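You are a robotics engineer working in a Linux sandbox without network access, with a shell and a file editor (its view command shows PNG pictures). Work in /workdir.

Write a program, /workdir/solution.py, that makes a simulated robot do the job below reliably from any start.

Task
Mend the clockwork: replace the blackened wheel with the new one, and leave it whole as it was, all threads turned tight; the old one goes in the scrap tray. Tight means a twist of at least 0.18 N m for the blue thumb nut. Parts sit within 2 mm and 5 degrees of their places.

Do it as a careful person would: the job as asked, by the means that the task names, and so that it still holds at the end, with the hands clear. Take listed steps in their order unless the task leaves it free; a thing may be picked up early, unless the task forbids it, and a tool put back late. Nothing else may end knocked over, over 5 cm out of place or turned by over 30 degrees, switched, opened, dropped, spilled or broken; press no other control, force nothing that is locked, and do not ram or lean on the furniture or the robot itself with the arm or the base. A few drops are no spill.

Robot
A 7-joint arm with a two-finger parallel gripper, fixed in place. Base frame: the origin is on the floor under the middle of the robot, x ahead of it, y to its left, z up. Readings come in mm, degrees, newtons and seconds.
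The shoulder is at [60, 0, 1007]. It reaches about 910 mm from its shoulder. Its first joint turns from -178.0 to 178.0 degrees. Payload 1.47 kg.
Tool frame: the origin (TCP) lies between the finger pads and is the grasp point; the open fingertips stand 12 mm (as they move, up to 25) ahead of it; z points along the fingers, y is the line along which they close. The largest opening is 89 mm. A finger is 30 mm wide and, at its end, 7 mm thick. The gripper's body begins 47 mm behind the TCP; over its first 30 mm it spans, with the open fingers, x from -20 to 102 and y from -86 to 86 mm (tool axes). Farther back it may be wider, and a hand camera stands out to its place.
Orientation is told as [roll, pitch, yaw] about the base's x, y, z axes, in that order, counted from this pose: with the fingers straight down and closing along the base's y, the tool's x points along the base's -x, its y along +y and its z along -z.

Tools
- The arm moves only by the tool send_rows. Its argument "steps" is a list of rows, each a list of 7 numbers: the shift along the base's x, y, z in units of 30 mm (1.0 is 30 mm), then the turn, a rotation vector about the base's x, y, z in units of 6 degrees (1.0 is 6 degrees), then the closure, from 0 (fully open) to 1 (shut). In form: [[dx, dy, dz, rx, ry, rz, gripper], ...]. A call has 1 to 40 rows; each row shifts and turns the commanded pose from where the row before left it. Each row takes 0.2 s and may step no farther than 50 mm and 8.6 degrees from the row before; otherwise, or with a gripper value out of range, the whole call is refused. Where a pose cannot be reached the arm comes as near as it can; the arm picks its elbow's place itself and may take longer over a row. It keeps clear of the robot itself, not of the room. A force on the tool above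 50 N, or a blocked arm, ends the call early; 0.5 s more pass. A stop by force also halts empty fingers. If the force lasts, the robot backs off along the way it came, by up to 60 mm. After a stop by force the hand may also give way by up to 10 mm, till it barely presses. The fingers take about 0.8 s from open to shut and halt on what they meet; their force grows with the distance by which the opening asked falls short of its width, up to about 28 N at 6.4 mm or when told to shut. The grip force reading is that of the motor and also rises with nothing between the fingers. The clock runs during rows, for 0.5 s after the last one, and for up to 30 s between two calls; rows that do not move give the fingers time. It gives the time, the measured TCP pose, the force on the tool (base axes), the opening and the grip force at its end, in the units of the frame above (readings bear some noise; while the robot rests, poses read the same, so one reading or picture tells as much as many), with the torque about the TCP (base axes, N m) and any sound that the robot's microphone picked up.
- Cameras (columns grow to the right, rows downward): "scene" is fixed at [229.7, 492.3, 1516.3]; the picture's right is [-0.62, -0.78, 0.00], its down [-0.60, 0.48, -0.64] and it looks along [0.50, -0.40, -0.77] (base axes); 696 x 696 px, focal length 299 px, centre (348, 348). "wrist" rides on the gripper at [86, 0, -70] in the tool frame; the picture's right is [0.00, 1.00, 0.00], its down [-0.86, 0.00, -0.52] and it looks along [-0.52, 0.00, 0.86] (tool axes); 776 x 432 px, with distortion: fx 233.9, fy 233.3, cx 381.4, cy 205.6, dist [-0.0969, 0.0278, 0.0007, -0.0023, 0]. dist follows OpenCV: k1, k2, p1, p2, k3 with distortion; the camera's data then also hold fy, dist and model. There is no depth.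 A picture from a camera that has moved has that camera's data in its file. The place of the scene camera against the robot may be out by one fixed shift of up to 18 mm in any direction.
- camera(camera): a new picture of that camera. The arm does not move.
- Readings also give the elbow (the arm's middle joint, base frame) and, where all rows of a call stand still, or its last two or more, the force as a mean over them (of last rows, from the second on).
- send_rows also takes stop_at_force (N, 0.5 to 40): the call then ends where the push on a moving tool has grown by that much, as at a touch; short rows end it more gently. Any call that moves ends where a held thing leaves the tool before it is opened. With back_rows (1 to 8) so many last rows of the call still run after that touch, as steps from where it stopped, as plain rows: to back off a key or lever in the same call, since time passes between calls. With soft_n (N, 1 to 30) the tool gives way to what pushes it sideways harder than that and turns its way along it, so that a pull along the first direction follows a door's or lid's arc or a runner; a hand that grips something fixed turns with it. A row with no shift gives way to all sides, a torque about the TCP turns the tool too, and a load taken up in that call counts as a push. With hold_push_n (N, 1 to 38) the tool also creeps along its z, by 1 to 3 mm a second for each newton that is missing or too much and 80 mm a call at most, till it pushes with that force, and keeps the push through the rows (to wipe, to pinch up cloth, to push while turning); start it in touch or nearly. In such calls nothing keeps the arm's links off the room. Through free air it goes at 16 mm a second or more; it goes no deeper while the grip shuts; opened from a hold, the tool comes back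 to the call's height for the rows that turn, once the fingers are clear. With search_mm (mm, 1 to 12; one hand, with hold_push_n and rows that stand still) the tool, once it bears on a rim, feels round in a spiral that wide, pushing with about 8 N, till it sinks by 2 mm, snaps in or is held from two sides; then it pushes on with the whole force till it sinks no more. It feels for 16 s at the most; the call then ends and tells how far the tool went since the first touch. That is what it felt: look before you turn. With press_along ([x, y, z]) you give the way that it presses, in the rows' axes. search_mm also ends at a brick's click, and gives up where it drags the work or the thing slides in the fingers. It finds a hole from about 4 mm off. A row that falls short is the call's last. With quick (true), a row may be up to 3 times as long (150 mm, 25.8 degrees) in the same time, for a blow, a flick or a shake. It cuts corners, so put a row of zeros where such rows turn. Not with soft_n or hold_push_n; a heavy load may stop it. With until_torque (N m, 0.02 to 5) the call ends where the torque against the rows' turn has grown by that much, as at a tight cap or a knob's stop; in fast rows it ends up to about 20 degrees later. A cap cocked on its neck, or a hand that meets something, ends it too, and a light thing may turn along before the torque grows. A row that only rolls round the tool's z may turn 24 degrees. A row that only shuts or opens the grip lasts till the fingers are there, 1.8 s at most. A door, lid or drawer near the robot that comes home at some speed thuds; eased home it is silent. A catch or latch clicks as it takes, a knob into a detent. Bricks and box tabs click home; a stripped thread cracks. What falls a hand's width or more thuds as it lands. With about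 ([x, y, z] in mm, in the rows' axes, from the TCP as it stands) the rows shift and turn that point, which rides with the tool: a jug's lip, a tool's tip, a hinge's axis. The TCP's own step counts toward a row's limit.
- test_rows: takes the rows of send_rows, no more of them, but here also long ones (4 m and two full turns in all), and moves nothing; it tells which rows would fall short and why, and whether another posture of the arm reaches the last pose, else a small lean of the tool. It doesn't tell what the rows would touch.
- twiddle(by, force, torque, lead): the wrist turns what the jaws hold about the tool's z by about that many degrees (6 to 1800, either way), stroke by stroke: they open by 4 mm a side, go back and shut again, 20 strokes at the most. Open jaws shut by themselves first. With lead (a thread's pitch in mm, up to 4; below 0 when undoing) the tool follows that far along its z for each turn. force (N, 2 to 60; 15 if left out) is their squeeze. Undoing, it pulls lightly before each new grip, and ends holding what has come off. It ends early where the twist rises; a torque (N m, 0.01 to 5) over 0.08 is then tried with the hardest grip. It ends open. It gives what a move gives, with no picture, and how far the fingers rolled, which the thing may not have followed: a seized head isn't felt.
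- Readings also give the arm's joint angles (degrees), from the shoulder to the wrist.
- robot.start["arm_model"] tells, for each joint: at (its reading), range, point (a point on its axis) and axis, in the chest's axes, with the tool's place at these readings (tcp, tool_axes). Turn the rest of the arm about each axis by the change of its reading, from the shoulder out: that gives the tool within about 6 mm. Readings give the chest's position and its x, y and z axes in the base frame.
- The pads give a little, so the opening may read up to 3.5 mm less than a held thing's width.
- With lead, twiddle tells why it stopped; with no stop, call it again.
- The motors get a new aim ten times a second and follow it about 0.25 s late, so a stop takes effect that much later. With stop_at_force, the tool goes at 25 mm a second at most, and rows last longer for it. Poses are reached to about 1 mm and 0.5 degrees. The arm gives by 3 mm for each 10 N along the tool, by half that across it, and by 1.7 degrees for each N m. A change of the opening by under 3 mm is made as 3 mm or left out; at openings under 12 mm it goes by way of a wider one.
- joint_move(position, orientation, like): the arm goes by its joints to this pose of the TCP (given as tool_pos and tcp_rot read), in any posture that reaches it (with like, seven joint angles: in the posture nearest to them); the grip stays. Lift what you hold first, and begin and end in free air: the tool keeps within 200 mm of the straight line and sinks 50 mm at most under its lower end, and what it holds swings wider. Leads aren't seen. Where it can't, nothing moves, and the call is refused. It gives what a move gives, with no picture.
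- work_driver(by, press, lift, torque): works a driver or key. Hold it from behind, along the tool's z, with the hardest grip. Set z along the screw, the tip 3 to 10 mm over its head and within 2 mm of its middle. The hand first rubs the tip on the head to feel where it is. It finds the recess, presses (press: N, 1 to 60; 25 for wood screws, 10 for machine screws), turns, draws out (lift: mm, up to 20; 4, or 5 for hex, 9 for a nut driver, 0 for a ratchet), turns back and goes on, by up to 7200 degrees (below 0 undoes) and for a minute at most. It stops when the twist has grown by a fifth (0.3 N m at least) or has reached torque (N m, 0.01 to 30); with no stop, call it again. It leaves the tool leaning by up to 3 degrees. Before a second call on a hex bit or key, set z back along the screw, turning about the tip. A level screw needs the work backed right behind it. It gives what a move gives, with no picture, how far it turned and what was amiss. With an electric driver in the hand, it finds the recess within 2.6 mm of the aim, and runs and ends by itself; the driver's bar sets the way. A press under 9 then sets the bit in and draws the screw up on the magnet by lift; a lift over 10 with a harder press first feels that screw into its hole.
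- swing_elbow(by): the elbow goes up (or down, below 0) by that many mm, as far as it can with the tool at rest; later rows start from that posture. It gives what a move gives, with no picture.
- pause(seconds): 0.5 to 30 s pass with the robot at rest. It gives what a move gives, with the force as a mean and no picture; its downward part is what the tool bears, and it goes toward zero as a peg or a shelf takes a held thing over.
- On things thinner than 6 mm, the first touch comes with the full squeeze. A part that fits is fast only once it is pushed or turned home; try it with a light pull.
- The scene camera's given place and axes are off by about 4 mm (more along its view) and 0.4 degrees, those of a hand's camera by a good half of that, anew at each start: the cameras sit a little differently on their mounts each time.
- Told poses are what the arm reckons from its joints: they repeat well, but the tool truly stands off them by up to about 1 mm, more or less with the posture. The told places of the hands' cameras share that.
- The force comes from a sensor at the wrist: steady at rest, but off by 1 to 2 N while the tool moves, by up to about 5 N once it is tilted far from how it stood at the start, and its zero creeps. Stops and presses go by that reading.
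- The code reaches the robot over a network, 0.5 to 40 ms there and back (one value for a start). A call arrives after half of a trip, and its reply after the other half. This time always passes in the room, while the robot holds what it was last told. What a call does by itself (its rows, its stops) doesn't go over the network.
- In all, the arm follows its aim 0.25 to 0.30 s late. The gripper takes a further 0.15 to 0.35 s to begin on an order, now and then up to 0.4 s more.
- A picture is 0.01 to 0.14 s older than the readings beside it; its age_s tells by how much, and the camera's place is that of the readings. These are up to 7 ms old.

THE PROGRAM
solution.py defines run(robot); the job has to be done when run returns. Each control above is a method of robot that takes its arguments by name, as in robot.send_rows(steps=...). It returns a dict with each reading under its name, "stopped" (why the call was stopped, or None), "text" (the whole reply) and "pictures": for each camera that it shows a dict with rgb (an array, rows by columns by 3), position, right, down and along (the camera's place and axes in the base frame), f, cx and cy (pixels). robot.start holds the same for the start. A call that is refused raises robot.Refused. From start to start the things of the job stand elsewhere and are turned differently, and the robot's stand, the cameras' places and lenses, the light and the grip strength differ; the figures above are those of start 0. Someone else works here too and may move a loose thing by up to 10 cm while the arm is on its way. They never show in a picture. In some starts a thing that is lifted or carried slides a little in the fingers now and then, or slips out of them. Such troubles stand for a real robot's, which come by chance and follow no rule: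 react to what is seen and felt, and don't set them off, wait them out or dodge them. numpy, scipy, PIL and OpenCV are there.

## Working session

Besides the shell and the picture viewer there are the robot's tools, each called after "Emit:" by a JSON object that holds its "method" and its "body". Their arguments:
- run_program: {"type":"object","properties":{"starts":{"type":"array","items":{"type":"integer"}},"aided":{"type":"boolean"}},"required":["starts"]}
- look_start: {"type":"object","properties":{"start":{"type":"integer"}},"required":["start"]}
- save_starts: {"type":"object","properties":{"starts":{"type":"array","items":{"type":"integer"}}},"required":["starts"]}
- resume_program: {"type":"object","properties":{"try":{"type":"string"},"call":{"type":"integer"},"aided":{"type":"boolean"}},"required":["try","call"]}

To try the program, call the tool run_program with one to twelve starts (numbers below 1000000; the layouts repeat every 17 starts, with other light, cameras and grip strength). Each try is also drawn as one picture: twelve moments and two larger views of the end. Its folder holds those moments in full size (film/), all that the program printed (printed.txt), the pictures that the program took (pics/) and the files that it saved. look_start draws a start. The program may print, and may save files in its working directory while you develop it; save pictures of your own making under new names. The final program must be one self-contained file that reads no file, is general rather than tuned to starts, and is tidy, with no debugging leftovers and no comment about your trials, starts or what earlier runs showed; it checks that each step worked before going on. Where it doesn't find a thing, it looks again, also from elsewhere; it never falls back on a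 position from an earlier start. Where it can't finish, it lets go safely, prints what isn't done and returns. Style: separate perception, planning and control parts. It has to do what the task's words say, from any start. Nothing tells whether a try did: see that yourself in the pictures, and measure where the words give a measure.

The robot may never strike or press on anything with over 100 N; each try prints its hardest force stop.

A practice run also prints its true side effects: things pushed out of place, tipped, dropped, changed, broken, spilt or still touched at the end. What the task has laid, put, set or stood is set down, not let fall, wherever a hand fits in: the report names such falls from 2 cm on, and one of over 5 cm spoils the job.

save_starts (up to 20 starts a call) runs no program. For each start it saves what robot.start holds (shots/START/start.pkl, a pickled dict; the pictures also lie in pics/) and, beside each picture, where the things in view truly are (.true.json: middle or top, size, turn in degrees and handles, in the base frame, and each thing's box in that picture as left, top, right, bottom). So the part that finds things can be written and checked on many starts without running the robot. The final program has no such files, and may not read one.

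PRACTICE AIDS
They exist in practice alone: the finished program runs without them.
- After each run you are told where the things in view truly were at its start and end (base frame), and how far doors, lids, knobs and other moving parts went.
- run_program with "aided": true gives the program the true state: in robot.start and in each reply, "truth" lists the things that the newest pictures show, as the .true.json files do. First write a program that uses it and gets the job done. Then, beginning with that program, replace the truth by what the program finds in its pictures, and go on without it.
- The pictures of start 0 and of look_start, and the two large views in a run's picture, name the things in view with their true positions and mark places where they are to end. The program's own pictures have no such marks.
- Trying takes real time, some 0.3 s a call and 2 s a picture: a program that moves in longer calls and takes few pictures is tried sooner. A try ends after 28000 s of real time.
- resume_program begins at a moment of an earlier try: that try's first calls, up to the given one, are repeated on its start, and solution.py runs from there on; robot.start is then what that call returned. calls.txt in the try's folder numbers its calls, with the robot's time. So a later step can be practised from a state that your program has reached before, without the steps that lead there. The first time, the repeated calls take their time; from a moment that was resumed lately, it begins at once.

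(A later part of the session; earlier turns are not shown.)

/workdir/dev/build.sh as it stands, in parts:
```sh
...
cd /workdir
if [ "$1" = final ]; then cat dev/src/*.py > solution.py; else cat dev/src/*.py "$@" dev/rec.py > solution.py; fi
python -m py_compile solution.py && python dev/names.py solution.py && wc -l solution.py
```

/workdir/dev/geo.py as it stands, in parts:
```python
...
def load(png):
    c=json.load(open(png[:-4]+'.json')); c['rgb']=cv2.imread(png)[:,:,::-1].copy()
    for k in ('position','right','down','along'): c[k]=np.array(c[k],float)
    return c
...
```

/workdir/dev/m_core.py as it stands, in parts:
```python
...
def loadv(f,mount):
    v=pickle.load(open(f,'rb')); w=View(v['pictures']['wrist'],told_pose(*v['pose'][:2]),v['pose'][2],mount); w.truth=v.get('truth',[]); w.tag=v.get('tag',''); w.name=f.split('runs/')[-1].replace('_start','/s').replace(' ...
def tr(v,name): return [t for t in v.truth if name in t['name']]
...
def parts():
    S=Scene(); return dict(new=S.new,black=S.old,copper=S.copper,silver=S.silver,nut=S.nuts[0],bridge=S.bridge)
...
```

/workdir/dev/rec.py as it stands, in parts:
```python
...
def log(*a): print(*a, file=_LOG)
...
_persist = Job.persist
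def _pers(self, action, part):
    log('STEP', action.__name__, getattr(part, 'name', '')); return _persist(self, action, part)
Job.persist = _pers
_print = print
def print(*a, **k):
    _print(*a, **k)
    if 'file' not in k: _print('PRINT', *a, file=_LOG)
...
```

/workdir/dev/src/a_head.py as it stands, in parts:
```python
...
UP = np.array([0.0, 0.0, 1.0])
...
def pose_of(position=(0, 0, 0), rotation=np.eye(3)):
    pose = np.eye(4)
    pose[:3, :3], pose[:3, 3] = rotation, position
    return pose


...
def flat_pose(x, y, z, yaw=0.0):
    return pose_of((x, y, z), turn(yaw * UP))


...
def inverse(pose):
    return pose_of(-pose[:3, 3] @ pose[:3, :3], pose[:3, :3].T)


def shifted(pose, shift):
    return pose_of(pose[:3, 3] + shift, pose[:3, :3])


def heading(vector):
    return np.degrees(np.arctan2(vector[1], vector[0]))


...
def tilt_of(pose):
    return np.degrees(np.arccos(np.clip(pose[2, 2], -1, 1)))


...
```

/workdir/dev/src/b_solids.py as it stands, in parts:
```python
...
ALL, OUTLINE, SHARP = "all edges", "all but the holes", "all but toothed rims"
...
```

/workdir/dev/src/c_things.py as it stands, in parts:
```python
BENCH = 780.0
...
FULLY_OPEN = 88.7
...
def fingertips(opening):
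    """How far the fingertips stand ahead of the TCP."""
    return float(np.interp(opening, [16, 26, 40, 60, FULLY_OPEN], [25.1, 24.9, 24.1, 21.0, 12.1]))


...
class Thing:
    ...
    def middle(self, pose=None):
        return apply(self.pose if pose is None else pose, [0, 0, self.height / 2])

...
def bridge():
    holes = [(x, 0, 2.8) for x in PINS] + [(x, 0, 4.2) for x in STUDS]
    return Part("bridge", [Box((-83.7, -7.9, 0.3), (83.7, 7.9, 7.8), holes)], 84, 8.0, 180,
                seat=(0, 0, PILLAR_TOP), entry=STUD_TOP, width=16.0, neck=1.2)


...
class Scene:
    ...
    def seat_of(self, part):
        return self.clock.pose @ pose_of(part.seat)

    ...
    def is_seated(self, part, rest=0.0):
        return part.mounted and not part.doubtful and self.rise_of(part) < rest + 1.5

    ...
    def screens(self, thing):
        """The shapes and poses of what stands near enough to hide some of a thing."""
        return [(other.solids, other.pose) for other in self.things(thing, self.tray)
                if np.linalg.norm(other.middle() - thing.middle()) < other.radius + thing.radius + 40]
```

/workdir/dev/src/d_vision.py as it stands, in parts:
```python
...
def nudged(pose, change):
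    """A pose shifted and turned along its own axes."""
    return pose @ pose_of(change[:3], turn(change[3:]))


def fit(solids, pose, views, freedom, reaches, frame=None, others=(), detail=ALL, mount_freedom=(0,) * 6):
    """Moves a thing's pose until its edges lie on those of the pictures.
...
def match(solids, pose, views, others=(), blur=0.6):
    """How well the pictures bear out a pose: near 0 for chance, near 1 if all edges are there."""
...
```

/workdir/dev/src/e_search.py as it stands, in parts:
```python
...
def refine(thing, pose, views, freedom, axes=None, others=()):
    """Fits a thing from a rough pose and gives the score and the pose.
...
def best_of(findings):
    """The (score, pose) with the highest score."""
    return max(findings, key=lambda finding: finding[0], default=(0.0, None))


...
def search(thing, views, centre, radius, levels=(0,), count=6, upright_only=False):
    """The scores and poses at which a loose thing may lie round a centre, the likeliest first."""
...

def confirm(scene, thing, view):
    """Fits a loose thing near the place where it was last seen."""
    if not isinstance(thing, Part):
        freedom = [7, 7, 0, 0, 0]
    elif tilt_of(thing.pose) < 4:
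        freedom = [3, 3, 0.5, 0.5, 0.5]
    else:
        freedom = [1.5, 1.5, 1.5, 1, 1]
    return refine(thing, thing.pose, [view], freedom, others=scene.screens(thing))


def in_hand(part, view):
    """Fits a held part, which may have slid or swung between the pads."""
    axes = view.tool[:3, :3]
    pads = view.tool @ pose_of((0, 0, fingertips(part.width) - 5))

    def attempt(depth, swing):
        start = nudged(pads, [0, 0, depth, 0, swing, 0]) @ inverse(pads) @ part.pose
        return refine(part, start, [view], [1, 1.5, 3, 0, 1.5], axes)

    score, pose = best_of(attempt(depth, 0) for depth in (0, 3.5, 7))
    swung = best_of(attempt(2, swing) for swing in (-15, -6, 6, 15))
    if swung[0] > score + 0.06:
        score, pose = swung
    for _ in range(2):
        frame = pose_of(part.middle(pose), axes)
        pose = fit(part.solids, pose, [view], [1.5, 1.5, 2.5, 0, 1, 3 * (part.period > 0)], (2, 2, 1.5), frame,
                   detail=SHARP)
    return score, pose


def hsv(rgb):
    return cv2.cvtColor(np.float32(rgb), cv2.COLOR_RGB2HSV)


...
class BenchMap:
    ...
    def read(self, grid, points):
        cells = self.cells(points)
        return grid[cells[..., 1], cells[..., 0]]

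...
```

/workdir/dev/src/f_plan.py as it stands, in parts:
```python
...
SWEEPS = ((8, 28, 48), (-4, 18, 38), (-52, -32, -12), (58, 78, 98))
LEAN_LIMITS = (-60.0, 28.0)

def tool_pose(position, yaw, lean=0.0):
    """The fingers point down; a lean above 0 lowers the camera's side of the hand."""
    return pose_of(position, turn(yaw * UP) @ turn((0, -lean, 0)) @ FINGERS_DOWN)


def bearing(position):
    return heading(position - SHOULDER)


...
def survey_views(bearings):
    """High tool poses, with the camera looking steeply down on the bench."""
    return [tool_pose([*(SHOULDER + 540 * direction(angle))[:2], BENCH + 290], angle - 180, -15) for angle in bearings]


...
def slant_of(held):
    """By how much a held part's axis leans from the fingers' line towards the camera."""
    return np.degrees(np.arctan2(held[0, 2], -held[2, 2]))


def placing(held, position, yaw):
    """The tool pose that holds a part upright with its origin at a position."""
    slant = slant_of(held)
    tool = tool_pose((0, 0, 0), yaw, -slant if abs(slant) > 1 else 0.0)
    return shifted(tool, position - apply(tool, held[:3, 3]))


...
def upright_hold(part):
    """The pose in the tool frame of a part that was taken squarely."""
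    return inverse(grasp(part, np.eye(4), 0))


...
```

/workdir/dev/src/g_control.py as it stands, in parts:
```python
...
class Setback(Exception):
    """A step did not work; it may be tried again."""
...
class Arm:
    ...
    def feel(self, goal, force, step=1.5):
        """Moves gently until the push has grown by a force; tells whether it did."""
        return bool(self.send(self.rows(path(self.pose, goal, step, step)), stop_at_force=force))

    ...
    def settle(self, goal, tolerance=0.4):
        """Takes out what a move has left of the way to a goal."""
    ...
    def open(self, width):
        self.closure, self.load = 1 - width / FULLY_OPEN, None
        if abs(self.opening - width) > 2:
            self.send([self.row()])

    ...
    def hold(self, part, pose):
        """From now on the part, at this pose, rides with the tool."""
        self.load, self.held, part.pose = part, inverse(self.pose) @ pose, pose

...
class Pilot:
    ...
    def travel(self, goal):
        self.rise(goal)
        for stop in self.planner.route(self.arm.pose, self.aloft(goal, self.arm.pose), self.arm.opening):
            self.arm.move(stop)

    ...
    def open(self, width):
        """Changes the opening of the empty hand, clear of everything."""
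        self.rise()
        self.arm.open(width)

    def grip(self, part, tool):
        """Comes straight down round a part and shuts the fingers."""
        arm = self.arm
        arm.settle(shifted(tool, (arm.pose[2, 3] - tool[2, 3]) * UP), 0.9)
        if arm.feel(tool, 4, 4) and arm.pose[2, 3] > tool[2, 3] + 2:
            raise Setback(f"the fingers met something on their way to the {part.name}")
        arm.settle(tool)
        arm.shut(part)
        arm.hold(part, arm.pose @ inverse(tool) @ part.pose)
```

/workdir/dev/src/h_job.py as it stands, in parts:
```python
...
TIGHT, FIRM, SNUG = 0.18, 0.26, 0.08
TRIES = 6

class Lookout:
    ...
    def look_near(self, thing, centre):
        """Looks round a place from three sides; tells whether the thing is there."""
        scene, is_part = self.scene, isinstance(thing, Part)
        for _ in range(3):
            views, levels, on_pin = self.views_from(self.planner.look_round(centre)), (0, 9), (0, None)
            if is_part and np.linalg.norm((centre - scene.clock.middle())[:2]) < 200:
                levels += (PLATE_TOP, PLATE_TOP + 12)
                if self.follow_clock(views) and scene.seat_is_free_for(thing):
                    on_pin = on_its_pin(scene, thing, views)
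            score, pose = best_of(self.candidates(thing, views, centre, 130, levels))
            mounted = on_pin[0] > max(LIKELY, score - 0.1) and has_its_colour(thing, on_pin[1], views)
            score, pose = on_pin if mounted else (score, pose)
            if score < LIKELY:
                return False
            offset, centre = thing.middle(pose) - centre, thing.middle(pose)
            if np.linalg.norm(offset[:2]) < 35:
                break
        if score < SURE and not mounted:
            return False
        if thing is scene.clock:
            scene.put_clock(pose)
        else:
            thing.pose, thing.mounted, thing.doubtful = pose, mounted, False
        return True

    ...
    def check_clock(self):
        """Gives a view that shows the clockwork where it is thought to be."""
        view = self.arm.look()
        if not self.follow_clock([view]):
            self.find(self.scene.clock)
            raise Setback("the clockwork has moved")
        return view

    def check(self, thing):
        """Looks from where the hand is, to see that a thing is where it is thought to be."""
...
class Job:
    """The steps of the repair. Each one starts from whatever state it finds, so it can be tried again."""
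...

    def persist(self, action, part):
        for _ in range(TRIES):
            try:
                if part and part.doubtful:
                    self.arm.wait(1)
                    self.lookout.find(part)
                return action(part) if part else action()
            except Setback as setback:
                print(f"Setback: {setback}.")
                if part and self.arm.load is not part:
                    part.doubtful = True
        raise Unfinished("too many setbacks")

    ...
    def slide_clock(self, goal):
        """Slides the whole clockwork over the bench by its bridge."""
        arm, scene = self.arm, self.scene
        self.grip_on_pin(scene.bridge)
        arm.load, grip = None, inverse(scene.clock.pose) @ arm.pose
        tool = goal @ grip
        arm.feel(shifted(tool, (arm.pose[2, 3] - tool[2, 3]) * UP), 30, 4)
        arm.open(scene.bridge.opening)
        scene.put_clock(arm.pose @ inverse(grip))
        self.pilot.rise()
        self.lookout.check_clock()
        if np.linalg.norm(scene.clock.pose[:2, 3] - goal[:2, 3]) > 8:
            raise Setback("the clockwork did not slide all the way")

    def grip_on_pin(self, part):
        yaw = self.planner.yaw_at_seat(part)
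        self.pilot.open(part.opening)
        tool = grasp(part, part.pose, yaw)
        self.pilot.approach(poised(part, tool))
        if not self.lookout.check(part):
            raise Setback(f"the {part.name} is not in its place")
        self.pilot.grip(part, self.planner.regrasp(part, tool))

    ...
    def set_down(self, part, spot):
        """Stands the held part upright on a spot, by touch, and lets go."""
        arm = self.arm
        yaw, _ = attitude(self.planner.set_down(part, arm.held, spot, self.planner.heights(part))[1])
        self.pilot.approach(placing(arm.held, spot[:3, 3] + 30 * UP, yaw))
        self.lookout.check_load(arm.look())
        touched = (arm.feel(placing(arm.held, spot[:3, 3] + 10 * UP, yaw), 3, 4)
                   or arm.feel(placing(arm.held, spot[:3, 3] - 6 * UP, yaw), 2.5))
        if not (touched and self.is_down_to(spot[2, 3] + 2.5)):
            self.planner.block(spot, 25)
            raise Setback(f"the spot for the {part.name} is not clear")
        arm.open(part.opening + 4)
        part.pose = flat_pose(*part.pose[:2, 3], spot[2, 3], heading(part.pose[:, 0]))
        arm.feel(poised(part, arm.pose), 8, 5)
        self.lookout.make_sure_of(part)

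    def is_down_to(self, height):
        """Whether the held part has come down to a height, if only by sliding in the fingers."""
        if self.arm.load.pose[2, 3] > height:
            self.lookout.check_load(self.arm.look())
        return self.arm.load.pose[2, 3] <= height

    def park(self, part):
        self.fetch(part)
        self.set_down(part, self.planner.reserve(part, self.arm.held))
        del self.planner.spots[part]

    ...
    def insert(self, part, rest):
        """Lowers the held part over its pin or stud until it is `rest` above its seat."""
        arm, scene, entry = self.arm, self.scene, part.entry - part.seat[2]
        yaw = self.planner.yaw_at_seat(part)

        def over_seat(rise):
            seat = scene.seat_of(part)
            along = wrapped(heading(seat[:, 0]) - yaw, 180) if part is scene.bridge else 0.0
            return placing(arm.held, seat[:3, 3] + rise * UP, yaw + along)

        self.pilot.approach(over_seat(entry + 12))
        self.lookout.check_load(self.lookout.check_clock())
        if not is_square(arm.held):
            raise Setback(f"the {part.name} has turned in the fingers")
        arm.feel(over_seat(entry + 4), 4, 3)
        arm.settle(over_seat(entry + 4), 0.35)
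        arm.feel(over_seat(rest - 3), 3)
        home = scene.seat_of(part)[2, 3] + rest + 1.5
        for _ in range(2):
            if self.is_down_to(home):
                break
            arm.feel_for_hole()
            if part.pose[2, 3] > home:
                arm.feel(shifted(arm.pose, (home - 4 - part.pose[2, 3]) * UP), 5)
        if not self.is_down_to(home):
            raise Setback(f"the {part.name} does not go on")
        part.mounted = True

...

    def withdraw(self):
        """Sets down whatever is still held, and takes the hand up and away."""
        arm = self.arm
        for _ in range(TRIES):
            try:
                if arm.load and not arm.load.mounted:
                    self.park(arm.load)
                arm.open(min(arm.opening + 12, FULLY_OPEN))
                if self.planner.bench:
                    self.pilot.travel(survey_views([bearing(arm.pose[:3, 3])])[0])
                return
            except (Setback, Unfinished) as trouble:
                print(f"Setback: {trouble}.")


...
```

```bash
cd /workdir && python - <<'E'
import re
p='dev/src/e_search.py'; s=open(p).read()
a=s.index('def confirm('); b=s.index('def hsv(')
s=s[:a]+'''def confirm(scene, thing, view):
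    """Fits a loose thing near the place where it was last seen."""
    if not isinstance(thing, Part):
        freedom = [7, 7, 0, 0, 0]
    elif tilt_of(thing.pose) < 0.1:
        freedom = [3, 3, 0, 0, 0]
    else:
        freedom = [1.5, 1.5, 1.5, 1, 1]
    return refine(thing, thing.pose, [view], freedom, others=scene.screens(thing))


def in_hand(part, view):
    """Fits a held part, which may have slid down or swung between the pads.

    A shift towards the camera would look just like a slide, so none is allowed for.
    """
    pads = view.tool @ pose_of((0, 0, fingertips(part.width) - 5))

    def attempt(slide, swing):
        start = nudged(pads, [0, 0, 0, 0, swing, 0]) @ inverse(pads) @ part.pose
        axes = Rotation.align_vectors([start[:3, 2], pads[:3, 1]], [UP, (0, 1, 0)], [np.inf, 1])[0].as_matrix()
        _, pose = refine(part, nudged(start, [0, 0, -slide, 0, 0, 0]), [view], [0, 1.5, 3, 0, 0], axes)
        pose = fit(part.solids, pose, [view], [0, 1.5, 3, 0, 0, 3 * (part.period > 0)], (2, 2, 1.5),
                   pose_of(part.middle(pose), axes), detail=SHARP)
        return match(part.solids, pose, [view]), pose

    straight = best_of(attempt(slide, 0) for slide in (0, 3.5, 7))
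    swung = best_of(attempt(2, swing) for swing in (-30, -20, -10, 10, 20, 30))
    return swung if swung[0] > straight[0] + 0.1 else straight


'''+s[b:]
open(p,'w').write(s)
E
python -c "import scipy; print(scipy.__version__)"
cat > dev/t17.py <<'E'
exec(open('/workdir/dev/m_core.py').read())
import re
P=parts()
def lv(f):
    v=pickle.load(open(f,'rb')); return loadv(f,v['mount'].copy())
for s in (0,2,3,9):
    L=open(f'/workdir/runs/014_start{s}/log.txt').read().split('\n'); n=None; c=0
    for l in L:
        m=re.search(r'SNAP (\d+)',l)
        if m: n=int(m[1])
        if 'in_hand' in l and c<11:
            c+=1
            k=[k for k in P if k in l.split(']')[0]][0]; part=P[k]
            v=lv(f'/workdir/runs/014_start{s}/v{n:03d}.pkl')
            held=upright_hold(part)
            if s==9 and n in (43,44,45,58,59,60): continue
            part.pose=v.tool@held
            t0=time.time(); sc,pose=in_hand(part,v); h=inverse(v.tool)@pose
            t=min(tr(v,k),key=lambda t:np.linalg.norm(part.middle(pose)-t['centre']))
            print(s,n,k,'%.2f'%sc,(h[:3,3]-held[:3,3]).round(1),'slant %.0f'%slant_of(h),'ERR',(part.middle(pose)-t['centre']).round(1),t['tilt'],'%.1fs'%(time.time()-t0))
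E
python dev/t17.py
```

```text
1.16.1
0 10 nut 0.46 [ 0.  -1.6  2. ] slant 0 ERR [-0.5 -1.2 -0.8] 0 0.3s
0 13 nut 0.48 [-0.  -1.7  4.4] slant 0 ERR [-1.5 -0.6 -0.2] 0 0.2s
0 16 bridge 0.61 [-0.  -1.3 -0.2] slant -0 ERR [-0.9 -0.2  0.2] 0 0.4s
0 19 silver 0.41 [-0.  -1.4  0.4] slant 0 ERR [-0.6 -1.3 -0.1] 0 0.6s
0 22 copper 0.35 [ 0.  -1.5 -1.2] slant 0 ERR [-1.5 -0.8  0.6] 0 0.5s
0 26 black 0.46 [-0.  -0.7  1.7] slant -0 ERR [-0.2 -0.2 -2.3] 0 0.4s
0 30 new 0.40 [-0.  -1.3 -0.3] slant 0 ERR [-1.  -1.3 -0.3] 1 0.5s
0 33 copper 0.36 [ 0.  -1.1 -0.2] slant 0 ERR [-1.4 -0.1  0.8] 1 0.5s
0 34 copper 0.32 [ 0.  -1.2 -0.6] slant 0 ERR [-1.2 -0.3  1. ] 0 0.5s
0 35 copper 0.22 [-0.  -1.8 -1. ] slant 0 ERR [-2.   0.3  1.2] 0 0.5s
0 36 copper 0.19 [-0.  -1.8 -1.2] slant -0 ERR [-1.3  0.2  1.3] 0 0.5s
2 12 nut 0.42 [0.  0.  2.8] slant -0 ERR [ 0.9 -0.5 -1.6] 0 0.2s
2 15 nut 0.36 [-0.   0.3  2.4] slant 0 ERR [ 1.2 -0.2 -1.2] 0 0.2s
2 18 bridge 0.53 [ 0.   0.  -0.9] slant -0 ERR [-0.2  0.5  0.2] 0 0.4s
2 21 silver 0.46 [0.1 0.3 0.8] slant 0 ERR [-0.3  1.8 -0.2] 0 0.5s
2 24 copper 0.44 [-0.   1.1  1. ] slant -0 ERR [-1.6  0.6 -0.6] 1 0.6s
2 28 black 0.50 [0.  0.8 0.6] slant -0 ERR [-0.5  1.4 -0.2] 1 0.5s
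2 32 new 0.45 [0.  0.1 0.3] slant -0 ERR [-0.4  0.6 -0.4] 0 0.5s
2 33 new 0.37 [ 0.  -0.3  0.4] slant -0 ERR [-0.7  0.5 -0.8] 0 0.5s
2 36 copper 0.39 [ 0.  -0.4  0.5] slant -0 ERR [-1.5  1.3  0. ] 1 0.4s
2 37 copper 0.38 [-0.   0.4  0.3] slant 0 ERR [-0.7  1.3  0.6] 1 0.5s
2 38 copper 0.15 [-0.  -0.6  0.8] slant 0 ERR [-1.8  1.2  0.1] 1 0.5s
3 12 nut 0.43 [-0.  -1.2  0. ] slant 0 ERR [-0.7 -1.   0.7] 0 0.3s
3 15 nut 0.42 [ 0.  -0.7 -0.1] slant 0 ERR [-0.6  0.3  1.7] 0 0.3s
3 18 bridge 0.52 [-0.  -1.  -1.4] slant -0 ERR [-0.9  0.5  1.8] 1 0.3s
3 21 silver 0.42 [ 0.   0.2 -2.3] slant -0 ERR [-0.2  0.7  2.3] 0 0.3s
3 22 silver 0.41 [-0.   0.2 -2.1] slant 0 ERR [-0.7  0.2  1.9] 0 0.4s
3 25 copper 0.37 [ 0.  -1.1 -0.6] slant -0 ERR [-1.7 -0.5  1.3] 0 0.5s
3 29 black 0.49 [-0.  -1.2  1.1] slant 0 ERR [-0.3 -1.   0.3] 0 0.4s
3 33 new 0.36 [ 0.  -1.2  0.9] slant -0 ERR [ 0.4 -1.3 -1.1] 0 0.4s
3 34 new 0.30 [ 0.  -0.9  1. ] slant 0 ERR [ 0.5 -1.2 -1. ] 0 0.4s
3 37 copper 0.29 [-0.   0.1  3.9] slant 0 ERR [ 1.   0.4 -2.3] 1 0.5s
3 38 copper 0.27 [-0.   0.6  3.9] slant 0 ERR [ 0.7  0.7 -1.8] 5 0.5s
9 12 nut 0.48 [-0.  -0.1 -1.2] slant 0 ERR [-0.4  0.3  2.3] 0 0.2s
9 15 nut 0.44 [ 0.  -0.1 -0.8] slant 0 ERR [-0.7  0.6  2.7] 0 0.2s
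9 18 bridge 0.49 [-0.  -1.   0.5] slant -0 ERR [-0.1 -0.5 -0.3] 0 0.4s
9 33 silver 0.41 [-0.   0.5 -0.3] slant -0 ERR [ 0.  -0.6  0.6] 0 0.5s
9 49 black 0.42 [-0.   0.3 -0.7] slant 0 ERR [-0.2 -0.2  0.1] 0 0.3s
9 53 new 0.32 [-0.  -0.9  0.1] slant -0 ERR [-0.1 -0.1 -0. ] 0 0.4s
9 54 new 0.26 [ 0.1 -1.3  0.4] slant 0 ERR [ 0.2 -0.5 -0.4] 2 0.3s
9 55 new 0.19 [-0.1 -0.7  0.8] slant 0 ERR [ 0.2 -0.3 -0.6] 0 0.4s
```

```bash
cd /workdir
python - <<'E'
def sub(p,*pairs):
    s=open(p).read()
    for a,b in pairs:
        assert s.count(a)==1,(p,a,s.count(a)); s=s.replace(a,b)
    open(p,'w').write(s)
sub('dev/src/c_things.py',("< rest + 1.5","< rest + 2.5"))
sub('dev/src/e_search.py',
('''def confirm(scene''','''def levelled(pose):
    """A nearly upright pose made quite upright, and put on the bench if it is nearly there."""
    if tilt_of(pose) > 4:
        return pose
    return flat_pose(*pose[:2, 3], BENCH if abs(pose[2, 3] - BENCH) < 2.5 else pose[2, 3], heading(pose[:, 0]))


def confirm(scene'''),
('''    straight = best_of(attempt(slide, 0) for slide in (0, 3.5, 7))
    swung = best_of(attempt(2, swing) for swing in (-30, -20, -10, 10, 20, 30))
    return swung if swung[0] > straight[0] + 0.1 else straight
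''','''    score, pose = best_of(attempt(slide, 0) for slide in (0, 3.5, 7))
    swung = best_of(attempt(2, swing) for swing in (-30, -20, -10, 10, 20, 30))
    if swung[0] > score + 0.1:
        return swung
    slid = (part.pose - pose)[:3, 3] @ pose[:3, 2]
    return score, pose if abs(slid) > 2 else shifted(pose, slid * pose[:3, 2])
'''))
sub('dev/src/f_plan.py',
("LEAN_LIMITS = (-60.0, 28.0)","LEAN_LIMITS = (-64.0, 28.0)"),
('''    slant = slant_of(held)
    tool = tool_pose((0, 0, 0), yaw, -slant if abs(slant) > 1 else 0.0)
''','''    tool = tool_pose((0, 0, 0), yaw, -slant_of(held))
'''))
sub('dev/src/g_control.py',
('''        """Comes straight down round a part and shuts the fingers."""''','''        """Comes straight down round a part and shuts the fingers, which centre it between them."""'''),
('''        arm.hold(part, arm.pose @ inverse(tool) @ part.pose)
''','''        miss = (inverse(arm.pose) @ tool)[:3, 3] * [1, 0, 1]
        arm.hold(part, arm.pose @ pose_of(miss) @ inverse(tool) @ part.pose)
'''))
sub('dev/src/h_job.py',
("TRIES = 6","TRIES = 8"),
("thing.pose, thing.mounted, thing.doubtful = pose, mounted, False","thing.pose, thing.mounted, thing.doubtful = pose if mounted else levelled(pose), mounted, False"),
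('''        arm.feel(shifted(tool, (arm.pose[2, 3] - tool[2, 3]) * UP), 30, 4)
        arm.open(scene.bridge.opening)
''','''        tool[2, 3] = arm.pose[2, 3]
        if not arm.feel(tool, 30, 4):
            arm.settle(tool, 1.0)
        arm.open(scene.bridge.opening + 16)
'''),
("goal[:2, 3]) > 8:","goal[:2, 3]) > 4:"),
('''        if not self.lookout.check(part):
            raise Setback(f"the {part.name} is not in its place")
        self.pilot.grip''','''        self.lookout.check_clock()
        self.pilot.grip'''),
('''spot[:3, 3] - 6 * UP, yaw), 2.5))
        if not (touched and self.is_down_to(spot[2, 3] + 2.5)):''','''spot[:3, 3] - 10 * UP, yaw), 2.5))
        if not (touched and self.is_down_to(spot[2, 3] + 5)):'''),
('''        home = scene.seat_of(part)[2, 3] + rest + 1.5
''','''        home = scene.seat_of(part)[2, 3] + rest + min(3, (entry - rest) / 2)
'''),
('''(home - 4 - part.pose[2, 3]) * UP), 5)
        if not self.is_down_to(home):
''','''(home - 6 - part.pose[2, 3]) * UP), 5)
        if not self.is_down_to(home):
            self.park(part)
'''),
('''                if part and self.arm.load is not part:
                    part.doubtful = True''','''                if part and self.arm.load is not part:
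                    part.doubtful = True'''),
)
s=open('dev/src/h_job.py').read()
a=s.index('    def withdraw(self):')
s=s[:a]+'''    def put_away(self):
        if self.arm.load and not self.arm.load.mounted:
            self.park(self.arm.load)

    def let_go(self):
        """Opens the fingers, after lowering what they hold until it rests on something."""
        arm = self.arm
        if arm.load:
            arm.feel(shifted(arm.pose, (BENCH - 10 - arm.load.pose[2, 3]) * UP), 3, 3)
        arm.open(min(arm.opening + 12, FULLY_OPEN))

    def stand_clear(self):
        if self.planner.bench:
            self.pilot.travel(survey_views([bearing(self.arm.pose[:3, 3])])[0])

    def withdraw(self):
        """Sets down whatever is still held, and takes the hand up and away."""
        for action in (self.put_away, self.let_go, self.stand_clear):
            try:
                self.persist(action, None, tries=3)
            except Exception as trouble:
                print(f"While withdrawing: {trouble}.")


def run(robot):
    job = Job(robot)
    steps = list(job.steps())
    try:
        while steps:
            job.persist(*steps[0][1:])
            steps.pop(0)
        print("The clockwork is mended, and the blackened wheel lies in the scrap tray.")
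    except Exception as reason:
        print(f"Stopped: {reason}. Not done: {'; '.join(words for words, _, _ in steps)}.")
    job.withdraw()
'''
s=s.replace('''    def persist(self, action, part):
        for _ in range(TRIES):''','''    def persist(self, action, part, tries=8):
        for _ in range(tries):''').replace("TRIES = 8\n","")
open('dev/src/h_job.py','w').write(s)
sub('dev/rec.py',('''def _pers(self, action, part):
    log('STEP', action.__name__, getattr(part, 'name', '')); return _persist(self, action, part)''','''def _pers(self, action, part, **k):
    log('STEP', action.__name__, getattr(part, 'name', ''))
    try: return _persist(self, action, part, **k)
    except Exception as e:
        if not isinstance(e, Unfinished):
            import traceback; traceback.print_exc(file=_LOG); _print('CRASH', repr(e))
        raise'''))
E
dev/build.sh; cat dev/mock.py
```

```text
1695 solution.py
"""Offline logic test: perfect arm, toy physics, perception stubbed by truth. usage: mock.py layout seed [trouble]"""
import sys,os,pickle,glob,copy
os.makedirs('/tmp/mock',exist_ok=True); os.chdir('/tmp/mock')
src=open('/workdir/solution.py').read(); cut=src.find('# ---- DEV recorder')
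exec(compile(src[:cut] if cut>0 else src,'solution.py','exec'))
L=int(sys.argv[1]); rng=np.random.default_rng(int(sys.argv[2])); TROUBLE=float(sys.argv[3]) if len(sys.argv)>3 else 0
D=pickle.load(open('/workdir/dev/d13.pkl','rb'))[L]; PK=[pickle.load(open(f'/workdir/runs/011_start{L}/v00{i}.pkl','rb')) for i in range(3)]
W=Scene(); W.put_clock(D[0]); W.tray.pose=flat_pose(*D[1][:2,3],780,heading(D[1][:,0])); W.new.pose=D[2].copy(); W.new.pose[2,3]=780
for n in W.nuts: n.thread=-0.02
twin=lambda t:[x for x in (W.clock,W.tray,*W.parts) if x.name==t.name][0]
def search(thing,views,centre,radius,levels=(0,),count=6,upright_only=False):
    w=twin(thing); return [(0.6,w.pose.copy())] if np.abs(w.pose[:2,3]-centre[:2]).max()<radius else []
def calibrate(p,v): return 0.7,W.clock.pose.copy()
def track_clock(s,v): return (0.7,W.clock.pose.copy()) if np.linalg.norm(s.clock.pose[:2,3]-W.clock.pose[:2,3])<6 else (0.1,s.clock.pose)
def on_its_pin(s,p,v): return (0.6,twin(p).pose.copy()) if twin(p).mounted else (0.1,s.seat_of(p))
def confirm(s,t,v): return (0.6,twin(t).pose.copy()) if np.linalg.norm(twin(t).middle()-t.middle())<5 else (0.1,t.pose)
def in_hand(p,v): return 0.6,twin(p).pose.copy()
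def has_its_colour(*a): return True
def floor(p):
    seat=W.seat_of(p)
    if np.linalg.norm(p.pose[:2,3]-seat[:2,3])<2: return seat[2,3]+(6.5 if p in W.nuts else 0),True
    return 780+4*(np.linalg.norm(p.pose[:2,3]-W.tray.pose[:2,3])<30),False
class Robot:
    class Refused(Exception): pass
    def __init__(s): s.T=tool_pose([430,50,1100],0); s.op=88.7; s.p=None; s.t=0; s.tz=0; s.k=0; s.start=s.reply()
    def reply(s,st=None):
        return dict(time=round(s.t,1),tool_pos=s.T[:3,3].round(2).tolist(),tcp_rot=Rotation.from_matrix(s.T[:3,:3]@FINGERS_DOWN).as_euler('xyz',degrees=True).round(2).tolist(),opening=s.op,ft_torque=[0,0,s.tz],stopped=st,force=[0,0,0],finger_force=0,text='',**{'joint angles':[0]*7})
    def camera(s,camera):
        s.k+=1; return dict(pictures=PK[min(s.k-1,2)]['pictures'],truth=[dict(name=x.name,centre=x.middle().tolist(),tilt=0) for x in W.things()])
    def pause(s,seconds): return s.reply()
    def test_rows(s,steps): return dict(text='ok')
    def joint_move(s,position,orientation,like): s.T=pose_of(position,Rotation.from_euler('xyz',orientation,degrees=True).as_matrix()@FINGERS_DOWN); return s.reply()
    def scatter(s,p):
        tilt,z=p.rests[rng.integers(len(p.rests))]; xy=np.array([520,200])+rng.uniform(-40,40,2)
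        p.pose=pose_of((*xy,780+z),turn(rng.uniform(0,360)*UP)@turn((0,tilt,0))); p.mounted=False
    def send_rows(s,steps,**o):
        assert 1<=len(steps)<=40; s.t+=0.5; s.tz=0
        for r in steps:
            d,w=np.array(r[:3])*30,np.array(r[3:6])*6; s.t+=0.2
            assert np.linalg.norm(d)<=50 and 0<=r[6]<=1 and (np.linalg.norm(w)<=8.6 or (abs(w[2])<=24.001 and np.hypot(*w[:2])<1e-6 and tilt_of(s.T)>177)),r
            if r[6]==1 and s.p is None and s.op>0:
                tips=apply(s.T,[0,0,22]); near=[p for p in W.parts if np.linalg.norm(apply(p.pose,[0,0,p.neck+3])-tips)<14]
                s.p=near[0] if near else None; s.op=s.p.width if near else 0
            elif r[6]<1:
                if s.p and not s.p.mounted:
                    z,on=floor(s.p); assert s.p.pose[2,3]-z<3,'dropped'; s.p.pose[2,3]=z; s.p.mounted=on
                    if on and s.p in W.nuts: s.p.thread=6.5
                s.p=None; s.op=(1-r[6])*88.7
            T=pose_of(s.T[:3,3]+d,turn(w)@s.T[:3,:3]); p=s.p
            assert overreach(T)<10,('reach',T[:3,3]); assert 2<bearing(T[:3,3])-attitude(T)[0]<350
            if p and p.mounted and p in W.nuts:
                if abs(w[2])>0.5:
                    p.thread=min(p.thread+w[2]/360,6.5); s.tz=max(0,-p.thread*360*0.015)
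                    if p.thread<-0.08: p.thread=-0.08
                    p.pose=shifted(W.seat_of(p),p.thread*UP); s.T=T
                    if s.tz>o.get('until_torque',9): return s.reply('torque')
                    continue
                if d[2]>1.5 and p.thread<6.3: s.T=shifted(s.T,UP); return s.reply('force')
                if d[2]>1.5: p.mounted=False
                else: s.T=T; continue
            if p is W.bridge and p.mounted and all(n.mounted for n in W.nuts): W.put_clock(T@inverse(s.T)@W.clock.pose)
            elif p:
                p.mounted=False; p.pose=T@inverse(s.T)@p.pose; z,on=floor(p)
                if p.pose[2,3]<z-0.01 and d[2]<0:
                    s.T=shifted(T,(z-p.pose[2,3])*UP); p.pose[2,3]=z; return s.reply('force')
                if p.pose[2,3]>800 and rng.random()<TROUBLE:
                    s.T=T; s.p=None; s.op=0; s.scatter(p); return s.reply('the held thing left the tool')
            elif rng.random()<TROUBLE/4:
                q=[x for x in W.parts if not x.mounted and x is not W.old]
                if q: s.scatter(q[rng.integers(len(q))])
            s.T=T
        return s.reply()
if cut>0: exec(compile(src[cut:],'rec','exec'))
R=Robot(); run(R)
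print('END t',round(R.t),[(p.name[:6],p.mounted) for p in W.parts if p.mounted==(p is W.old)],W.is_in_tray(W.old),[round(n.thread*360) for n in W.nuts],(W.clock.pose-D[0])[:2,3].round(1))
```

```bash
cd /workdir && (python dev/mock.py 3 1 0 | tail -3) && (python dev/mock.py 2 2 0.01 | tail -8)
```

```text
The second thumb nut took a twist of 0.31 N m.
The clockwork is mended, and the blackened wheel lies in the scrap tray.
END t 659 [] True [-21, -21] [-0. -0.]
Setback: the silver wheel slipped out of the fingers.
Setback: the silver wheel slipped out of the fingers.
Setback: the fingers missed the silver wheel.
The first thumb nut took a twist of 0.31 N m.
Setback: the second thumb nut is not where it was.
The second thumb nut took a twist of 0.31 N m.
The clockwork is mended, and the blackened wheel lies in the scrap tray.
END t 1018 [] True [-21, -21] [ 0. -0.]
```

Emit:
{"method": "run_program", "body": {"starts": [0,3,106,109,111,118], "aided": true}}

```text
start 0: the program ran to its end; ended at 976 s after 608 calls; force stops 0; side effects: none; picture: runs/015_start0/film.png
truly, at the start (base frame, mm): clockwork plate middle [636.0, 194.0, 817.0], turned -51.0 degrees; new wheel middle [541.0, 354.0, 795.0], turned 154.0 degrees; copper third wheel middle [612.0, 175.0, 821.0], turned -51.0 degrees; silver escape wheel middle [633.0, 150.0, 821.0], turned -51.0 degrees; brass bridge middle [612.0, 175.0, 841.0], turned -51.0 degrees; blue thumb nut middle [567.0, 231.0, 851.0], turned -51.0 degrees; blue thumb nut middle [658.0, 119.0, 851.0], turned -51.0 degrees; blackened wheel middle [592.0, 200.0, 821.0], turned -51.0 degrees; clock scrap top [375.0, 410.0, 784.0], turned -45.0 degrees
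truly, at the end (base frame, mm): clockwork plate middle [634.0, 193.0, 817.0], turned -51.0 degrees; new wheel middle [591.0, 199.0, 821.0], turned 136.0 degrees; copper third wheel middle [611.0, 174.0, 821.0], turned -50.0 degrees; silver escape wheel middle [631.0, 149.0, 821.0], turned -51.0 degrees; brass bridge middle [611.0, 174.0, 841.0], turned -51.0 degrees; blue thumb nut middle [565.0, 230.0, 851.0], turned -62.0 degrees; blue thumb nut middle [656.0, 118.0, 851.0], turned -56.0 degrees; blackened wheel middle [374.0, 412.0, 799.0], turned -15.0 degrees; clock scrap top [375.0, 410.0, 784.0], turned -45.0 degrees; scrap tray middle [375.0, 410.0, 791.0], turned -45.0 degrees; flux remover pad middle [364.0, 576.0, 795.0], turned -45.0 degrees; wheel stand middle [435.0, 308.0, 791.0], turned -135.0 degrees; sponge middle [208.0, 562.0, 796.0], turned -25.0 degrees; relay middle [597.0, 470.0, 790.0], turned -30.0 degrees; suspect relay middle [583.0, 541.0, 790.0], turned -55.0 degrees; faulty circuit board middle [481.0, 651.0, 790.0], turned -45.0 degrees
truly, parts that move: parts meter test key slides from 0 (shut) to 3 (open) mm: -0 at the start, -0 to -0 on the way, -0 at the end; battery tester test key slides from 0 (shut) to 3 (open) mm: -0 at the start, -0 to -0 on the way, -0 at the end; repair bench left top drawer slides from 0 (shut) to 384 (open) mm: 0 at the start, 0 to 0 on the way, 0 at the end
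Setback: the new wheel is not where it was.
The first thumb nut took a twist of 0.28 N m.
The second thumb nut took a twist of 0.34 N m.
The clockwork is mended, and the blackened wheel lies in the scrap tray.

start 3: the program ran to its end; ended at 1069 s after 659 calls; force stops 0; side effects: none; picture: runs/015_start3/film.png
truly, at the start (base frame, mm): clockwork plate middle [602.0, 26.0, 817.0], turned -13.0 degrees; new wheel middle [523.0, 254.0, 795.0], turned -180.0 degrees; copper third wheel middle [595.0, -4.0, 821.0], turned -13.0 degrees; silver escape wheel middle [626.0, -11.0, 821.0], turned -13.0 degrees; brass bridge middle [595.0, -4.0, 841.0], turned -13.0 degrees; blue thumb nut middle [525.0, 13.0, 851.0], turned -13.0 degrees; blue thumb nut middle [665.0, -20.0, 851.0], turned -13.0 degrees; blackened wheel middle [564.0, 4.0, 821.0], turned -13.0 degrees; clock scrap top [339.0, 304.0, 784.0], turned -45.0 degrees; wheel stand middle [399.0, 202.0, 791.0], turned -135.0 degrees; scrap tray middle [339.0, 304.0, 791.0], turned -45.0 degrees; small motor middle [633.0, 265.0, 798.0], turned -45.0 degrees; capacitor middle [612.0, 329.0, 795.0], turned -45.0 degrees; relay middle [562.0, 364.0, 790.0], turned -30.0 degrees; double-a battery middle [728.0, 205.0, 787.0], turned -45.0 degrees
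truly, at the end (base frame, mm): clockwork plate middle [566.0, 43.0, 817.0], turned -14.0 degrees; new wheel middle [528.0, 22.0, 821.0], turned -150.0 degrees; copper third wheel middle [559.0, 13.0, 821.0], turned -14.0 degrees; silver escape wheel middle [590.0, 5.0, 821.0], turned -15.0 degrees; brass bridge middle [559.0, 14.0, 841.0], turned -14.0 degrees; blue thumb nut middle [707.0, 21.0, 786.0], turned -65.0 degrees; blue thumb nut middle [732.0, 93.0, 786.0], turned -134.0 degrees; blackened wheel middle [339.0, 304.0, 799.0], turned -54.0 degrees; clock scrap top [339.0, 304.0, 784.0], turned -45.0 degrees; double-a battery middle [763.0, 170.0, 787.0], turned -45.0 degrees; double-a battery middle [728.0, 205.0, 787.0], turned -45.0 degrees; double-a battery middle [799.0, 134.0, 787.0], turned -45.0 degrees; small motor middle [633.0, 265.0, 798.0], turned -45.0 degrees; wheel stand middle [399.0, 202.0, 791.0], turned -135.0 degrees; capacitor middle [612.0, 329.0, 795.0], turned -45.0 degrees; phone middle [912.0, 21.0, 784.0], turned 51.0 degrees
truly, parts that move: battery tester test key slides from 0 (shut) to 3 (open) mm: -0 at the start, -0 to -0 on the way, -0 at the end; parts meter test key slides from 0 (shut) to 3 (open) mm: -0 at the start, -0 to -0 on the way, -0 at the end; battery charger power switch slides from 0 (shut) to 12 (open) mm: 0 at the start, 0 to 0 on the way, 0 at the end; uv box start key slides from 0 (shut) to 3 (open) mm: -0 at the start, -0 to -0 on the way, -0 at the end
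Setback: the blackened wheel slipped out of the fingers.
Setback: the first thumb nut slipped out of the fingers.
Setback: the first thumb nut has turned in the fingers.
Setback: the first thumb nut has turned in the fingers.
Setback: the first thumb nut has turned in the fingers.
Setback: the first thumb nut has turned in the fingers.
Setback: the first thumb nut has turned in the fingers.
Setback: the first thumb nut has turned in the fingers.
Setback: the first thumb nut has turned in the fingers.
Stopped: too many setbacks. Not done: fit the first thumb nut; fit the second thumb nut; leave the clockwork in its place; see that the blackened wheel lies in the scrap tray.

start 106: the program ran to its end; ended at 945 s after 590 calls; force stops 0; side effects: none; picture: runs/015_start106/film.png
truly, at the start (base frame, mm): clockwork plate middle [590.0, 141.0, 817.0], turned -26.0 degrees; new wheel middle [482.0, 262.0, 795.0], turned 131.0 degrees; copper third wheel middle [577.0, 114.0, 821.0], turned -26.0 degrees; silver escape wheel middle [606.0, 100.0, 821.0], turned -26.0 degrees; brass bridge middle [577.0, 114.0, 841.0], turned -26.0 degrees; blue thumb nut middle [512.0, 146.0, 851.0], turned -26.0 degrees; blue thumb nut middle [642.0, 83.0, 851.0], turned -26.0 degrees; blackened wheel middle [548.0, 128.0, 821.0], turned -26.0 degrees; clock scrap top [339.0, 375.0, 784.0], turned -45.0 degrees; wheel stand middle [399.0, 272.0, 791.0], turned -135.0 degrees; small motor middle [633.0, 336.0, 798.0], turned -45.0 degrees; scrap tray middle [339.0, 375.0, 791.0], turned -45.0 degrees; capacitor middle [612.0, 400.0, 795.0], turned -45.0 degrees; relay middle [562.0, 435.0, 790.0], turned -30.0 degrees; double-a battery middle [728.0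, 276.0, 787.0], turned -45.0 degrees; suspect relay middle [548.0, 506.0, 790.0], turned -55.0 degrees
truly, at the end (base frame, mm): clockwork plate middle [585.0, 138.0, 817.0], turned -27.0 degrees; new wheel middle [543.0, 127.0, 821.0], turned 135.0 degrees; copper third wheel middle [572.0, 111.0, 821.0], turned -27.0 degrees; silver escape wheel middle [600.0, 97.0, 821.0], turned -27.0 degrees; brass bridge middle [571.0, 111.0, 841.0], turned -27.0 degrees; blue thumb nut middle [507.0, 145.0, 851.0], turned 95.0 degrees; blue thumb nut middle [635.0, 79.0, 851.0], turned -23.0 degrees; blackened wheel middle [350.0, 386.0, 799.0], turned -16.0 degrees; clock scrap top [339.0, 375.0, 784.0], turned -45.0 degrees; flux remover pad middle [329.0, 541.0, 795.0], turned -45.0 degrees; scrap tray middle [339.0, 375.0, 791.0], turned -45.0 degrees; wheel stand middle [399.0, 272.0, 791.0], turned -135.0 degrees; suspect relay middle [548.0, 506.0, 790.0], turned -55.0 degrees; faulty circuit board middle [445.0, 615.0, 790.0], turned -45.0 degrees; relay middle [562.0, 435.0, 790.0], turned -30.0 degrees; silicone mat middle [445.0, 615.0, 782.0], turned -45.0 degrees
truly, parts that move: battery tester test key slides from 0 (shut) to 3 (open) mm: -0 at the start, -0 to -0 on the way, -0 at the end; parts meter test key slides from 0 (shut) to 3 (open) mm: -0 at the start, -0 to -0 on the way, -0 at the end; battery charger power switch slides from 0 (shut) to 12 (open) mm: 0 at the start, 0 to 0 on the way, 0 at the end; repair bench left top drawer slides from 0 (shut) to 384 (open) mm: 0 at the start, 0 to 0 on the way, 0 at the end
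Setback: the silver wheel does not sit right down.
The first thumb nut took a twist of 0.37 N m.
The second thumb nut took a twist of 0.33 N m.
The clockwork is mended, and the blackened wheel lies in the scrap tray.

start 109: the program ran to its end; ended at 933 s after 587 calls; force stops 0; side effects: none; picture: runs/015_start109/film.png
truly, at the start (base frame, mm): clockwork plate middle [714.0, 115.0, 817.0], turned -76.0 degrees; new wheel middle [525.0, 157.0, 795.0], turned 37.0 degrees; copper third wheel middle [684.0, 108.0, 821.0], turned -76.0 degrees; silver escape wheel middle [692.0, 77.0, 821.0], turned -76.0 degrees; brass bridge middle [684.0, 108.0, 841.0], turned -76.0 degrees; blue thumb nut middle [667.0, 178.0, 851.0], turned -76.0 degrees; blue thumb nut middle [701.0, 38.0, 851.0], turned -76.0 degrees; blackened wheel middle [677.0, 140.0, 821.0], turned -76.0 degrees; clock scrap top [445.0, 339.0, 784.0], turned -45.0 degrees; wheel stand middle [506.0, 237.0, 791.0], turned -135.0 degrees; scrap tray middle [445.0, 339.0, 791.0], turned -45.0 degrees
truly, at the end (base frame, mm): clockwork plate middle [713.0, 115.0, 817.0], turned -76.0 degrees; new wheel middle [677.0, 139.0, 821.0], turned 14.0 degrees; copper third wheel middle [684.0, 108.0, 821.0], turned -77.0 degrees; silver escape wheel middle [691.0, 77.0, 821.0], turned -76.0 degrees; brass bridge middle [684.0, 109.0, 841.0], turned -76.0 degrees; blue thumb nut middle [667.0, 178.0, 851.0], turned -83.0 degrees; blue thumb nut middle [701.0, 38.0, 851.0], turned 53.0 degrees; blackened wheel middle [446.0, 340.0, 799.0], turned -30.0 degrees; clock scrap top [445.0, 340.0, 784.0], turned -45.0 degrees; scrap tray middle [445.0, 340.0, 791.0], turned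 -45.0 degrees; flux remover pad middle [435.0, 506.0, 795.0], turned -45.0 degrees; wheel stand middle [506.0, 237.0, 791.0], turned -135.0 degrees; sponge middle [279.0, 491.0, 796.0], turned -25.0 degrees; relay middle [668.0, 400.0, 790.0], turned -30.0 degrees; suspect relay middle [654.0, 470.0, 790.0], turned -55.0 degrees; faulty circuit board middle [551.0, 580.0, 790.0], turned -45.0 degrees
truly, parts that move: battery tester test key slides from 0 (shut) to 3 (open) mm: -0 at the start, -0 to -0 on the way, -0 at the end; parts meter test key slides from 0 (shut) to 3 (open) mm: -0 at the start, -0 to -0 on the way, -0 at the end; uv box start key slides from 0 (shut) to 3 (open) mm: -0 at the start, -0 to -0 on the way, -0 at the end; repair bench left top drawer slides from 0 (shut) to 384 (open) mm: 0 at the start, 0 to 0 on the way, 0 at the end
Setback: the silver wheel is not where it was.
The first thumb nut took a twist of 0.35 N m.
The second thumb nut took a twist of 0.29 N m.
The clockwork is mended, and the blackened wheel lies in the scrap tray.

start 111: the program ran to its end; ended at 2218 s after 1361 calls; force stops 0; side effects: none; picture: runs/015_start111/film.png
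truly, at the start (base frame, mm): clockwork plate middle [705.0, -21.0, 817.0], turned -2.0 degrees; new wheel middle [516.0, 47.0, 796.0], turned -124.0 degrees; copper third wheel middle [704.0, -51.0, 821.0], turned -2.0 degrees; silver escape wheel middle [736.0, -52.0, 821.0], turned -2.0 degrees; brass bridge middle [704.0, -51.0, 841.0], turned -2.0 degrees; blue thumb nut middle [632.0, -48.0, 851.0], turned -2.0 degrees; blue thumb nut middle [776.0, -53.0, 851.0], turned -2.0 degrees; blackened wheel middle [672.0, -49.0, 821.0], turned -2.0 degrees; clock scrap top [442.0, 173.0, 784.0], turned -37.0 degrees; wheel stand middle [506.0, 96.0, 791.0], turned -135.0 degrees; scrap tray middle [442.0, 173.0, 791.0], turned -37.0 degrees
truly, at the end (base frame, mm): clockwork plate middle [675.0, -20.0, 817.0], turned -3.0 degrees; new wheel middle [641.0, -48.0, 821.0], turned -63.0 degrees; copper third wheel middle [673.0, -50.0, 821.0], turned -1.0 degrees; silver escape wheel middle [705.0, -52.0, 821.0], turned -16.0 degrees; brass bridge middle [672.0, -51.0, 841.0], turned -3.0 degrees; blue thumb nut middle [602.0, -46.0, 851.0], turned 123.0 degrees; blue thumb nut middle [667.0, 148.0, 786.0], turned -35.0 degrees; blackened wheel middle [442.0, 173.0, 799.0], turned -24.0 degrees; clock scrap top [442.0, 173.0, 784.0], turned -38.0 degrees; wheel stand middle [506.0, 96.0, 791.0], turned -135.0 degrees; small motor middle [739.0, 159.0, 798.0], turned -45.0 degrees; scrap tray middle [442.0, 173.0, 791.0], turned -38.0 degrees; double-a battery middle [834.0, 99.0, 787.0], turned -45.0 degrees; capacitor middle [718.0, 223.0, 795.0], turned -45.0 degrees; double-a battery middle [870.0, 63.0, 787.0], turned -45.0 degrees; relay middle [668.0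, 258.0, 790.0], turned -30.0 degrees
truly, parts that move: battery tester test key slides from 0 (shut) to 3 (open) mm: -0 at the start, -0 to -0 on the way, -0 at the end; parts meter test key slides from 0 (shut) to 3 (open) mm: -0 at the start, -0 to -0 on the way, -0 at the end; battery charger power switch slides from 0 (shut) to 12 (open) mm: 0 at the start, 0 to 0 on the way, 0 at the end
Setback: the bridge slipped out of the fingers.
Setback: the copper wheel is not where it was.
Setback: the first thumb nut slipped out of the fingers.
Setback: the first thumb nut does not get tight.
Setback: the first thumb nut does not get tight.
Setback: the first thumb nut does not get tight.
Setback: the first thumb nut does not get tight.
Setback: the first thumb nut does not get tight.
Setback: the first thumb nut does not get tight.
Setback: the first thumb nut does not get tight.
Stopped: too many setbacks. Not done: fit the first thumb nut; fit the second thumb nut; leave the clockwork in its place; see that the blackened wheel lies in the scrap tray.

start 118: the program ran to its end; ended at 959 s after 620 calls; force stops 0; side effects: none; picture: runs/015_start118/film.png
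truly, at the start (base frame, mm): clockwork plate middle [737.0, 178.0, 817.0], turned -14.0 degrees; new wheel middle [595.0, 394.0, 795.0], turned 20.0 degrees; copper third wheel middle [730.0, 149.0, 821.0], turned -14.0 degrees; silver escape wheel middle [761.0, 141.0, 821.0], turned -14.0 degrees; brass bridge middle [730.0, 149.0, 841.0], turned -14.0 degrees; blue thumb nut middle [660.0, 167.0, 851.0], turned -14.0 degrees; blue thumb nut middle [799.0, 131.0, 851.0], turned -14.0 degrees; blackened wheel middle [699.0, 157.0, 821.0], turned -14.0 degrees; clock scrap top [445.0, 410.0, 784.0], turned -45.0 degrees; wheel stand middle [506.0, 308.0, 791.0], turned -135.0 degrees; scrap tray middle [445.0, 410.0, 791.0], turned -45.0 degrees
truly, at the end (base frame, mm): clockwork plate middle [735.0, 178.0, 817.0], turned -13.0 degrees; new wheel middle [697.0, 156.0, 821.0], turned 44.0 degrees; copper third wheel middle [728.0, 149.0, 821.0], turned -13.0 degrees; silver escape wheel middle [759.0, 142.0, 821.0], turned -13.0 degrees; brass bridge middle [728.0, 149.0, 841.0], turned -14.0 degrees; blue thumb nut middle [658.0, 165.0, 851.0], turned -33.0 degrees; blue thumb nut middle [798.0, 132.0, 851.0], turned -18.0 degrees; blackened wheel middle [447.0, 410.0, 799.0], turned -30.0 degrees; clock scrap top [445.0, 410.0, 784.0], turned -45.0 degrees; scrap tray middle [445.0, 410.0, 791.0], turned -45.0 degrees; wheel stand middle [506.0, 308.0, 791.0], turned -135.0 degrees; flux remover pad middle [435.0, 576.0, 795.0], turned -45.0 degrees; sponge middle [279.0, 562.0, 796.0], turned -25.0 degrees; relay middle [668.0, 470.0, 790.0], turned -30.0 degrees; suspect relay middle [654.0, 541.0, 790.0], turned -55.0 degrees; solder reel middle [392.0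, 690.0, 794.0], turned -45.0 degrees
truly, parts that move: parts meter test key slides from 0 (shut) to 3 (open) mm: -0 at the start, -0 to -0 on the way, -0 at the end; battery tester test key slides from 0 (shut) to 3 (open) mm: -0 at the start, -0 to -0 on the way, -0 at the end; repair bench left top drawer slides from 0 (shut) to 384 (open) mm: 0 at the start, 0 to 0 on the way, 0 at the end; battery charger power switch slides from 0 (shut) to 12 (open) mm: 0 at the start, 0 to 0 on the way, 0 at the end
Setback: the silver wheel does not sit right down.
The first thumb nut took a twist of 0.29 N m.
The second thumb nut took a twist of 0.32 N m.
The clockwork is mended, and the blackened wheel lies in the scrap tray.
```

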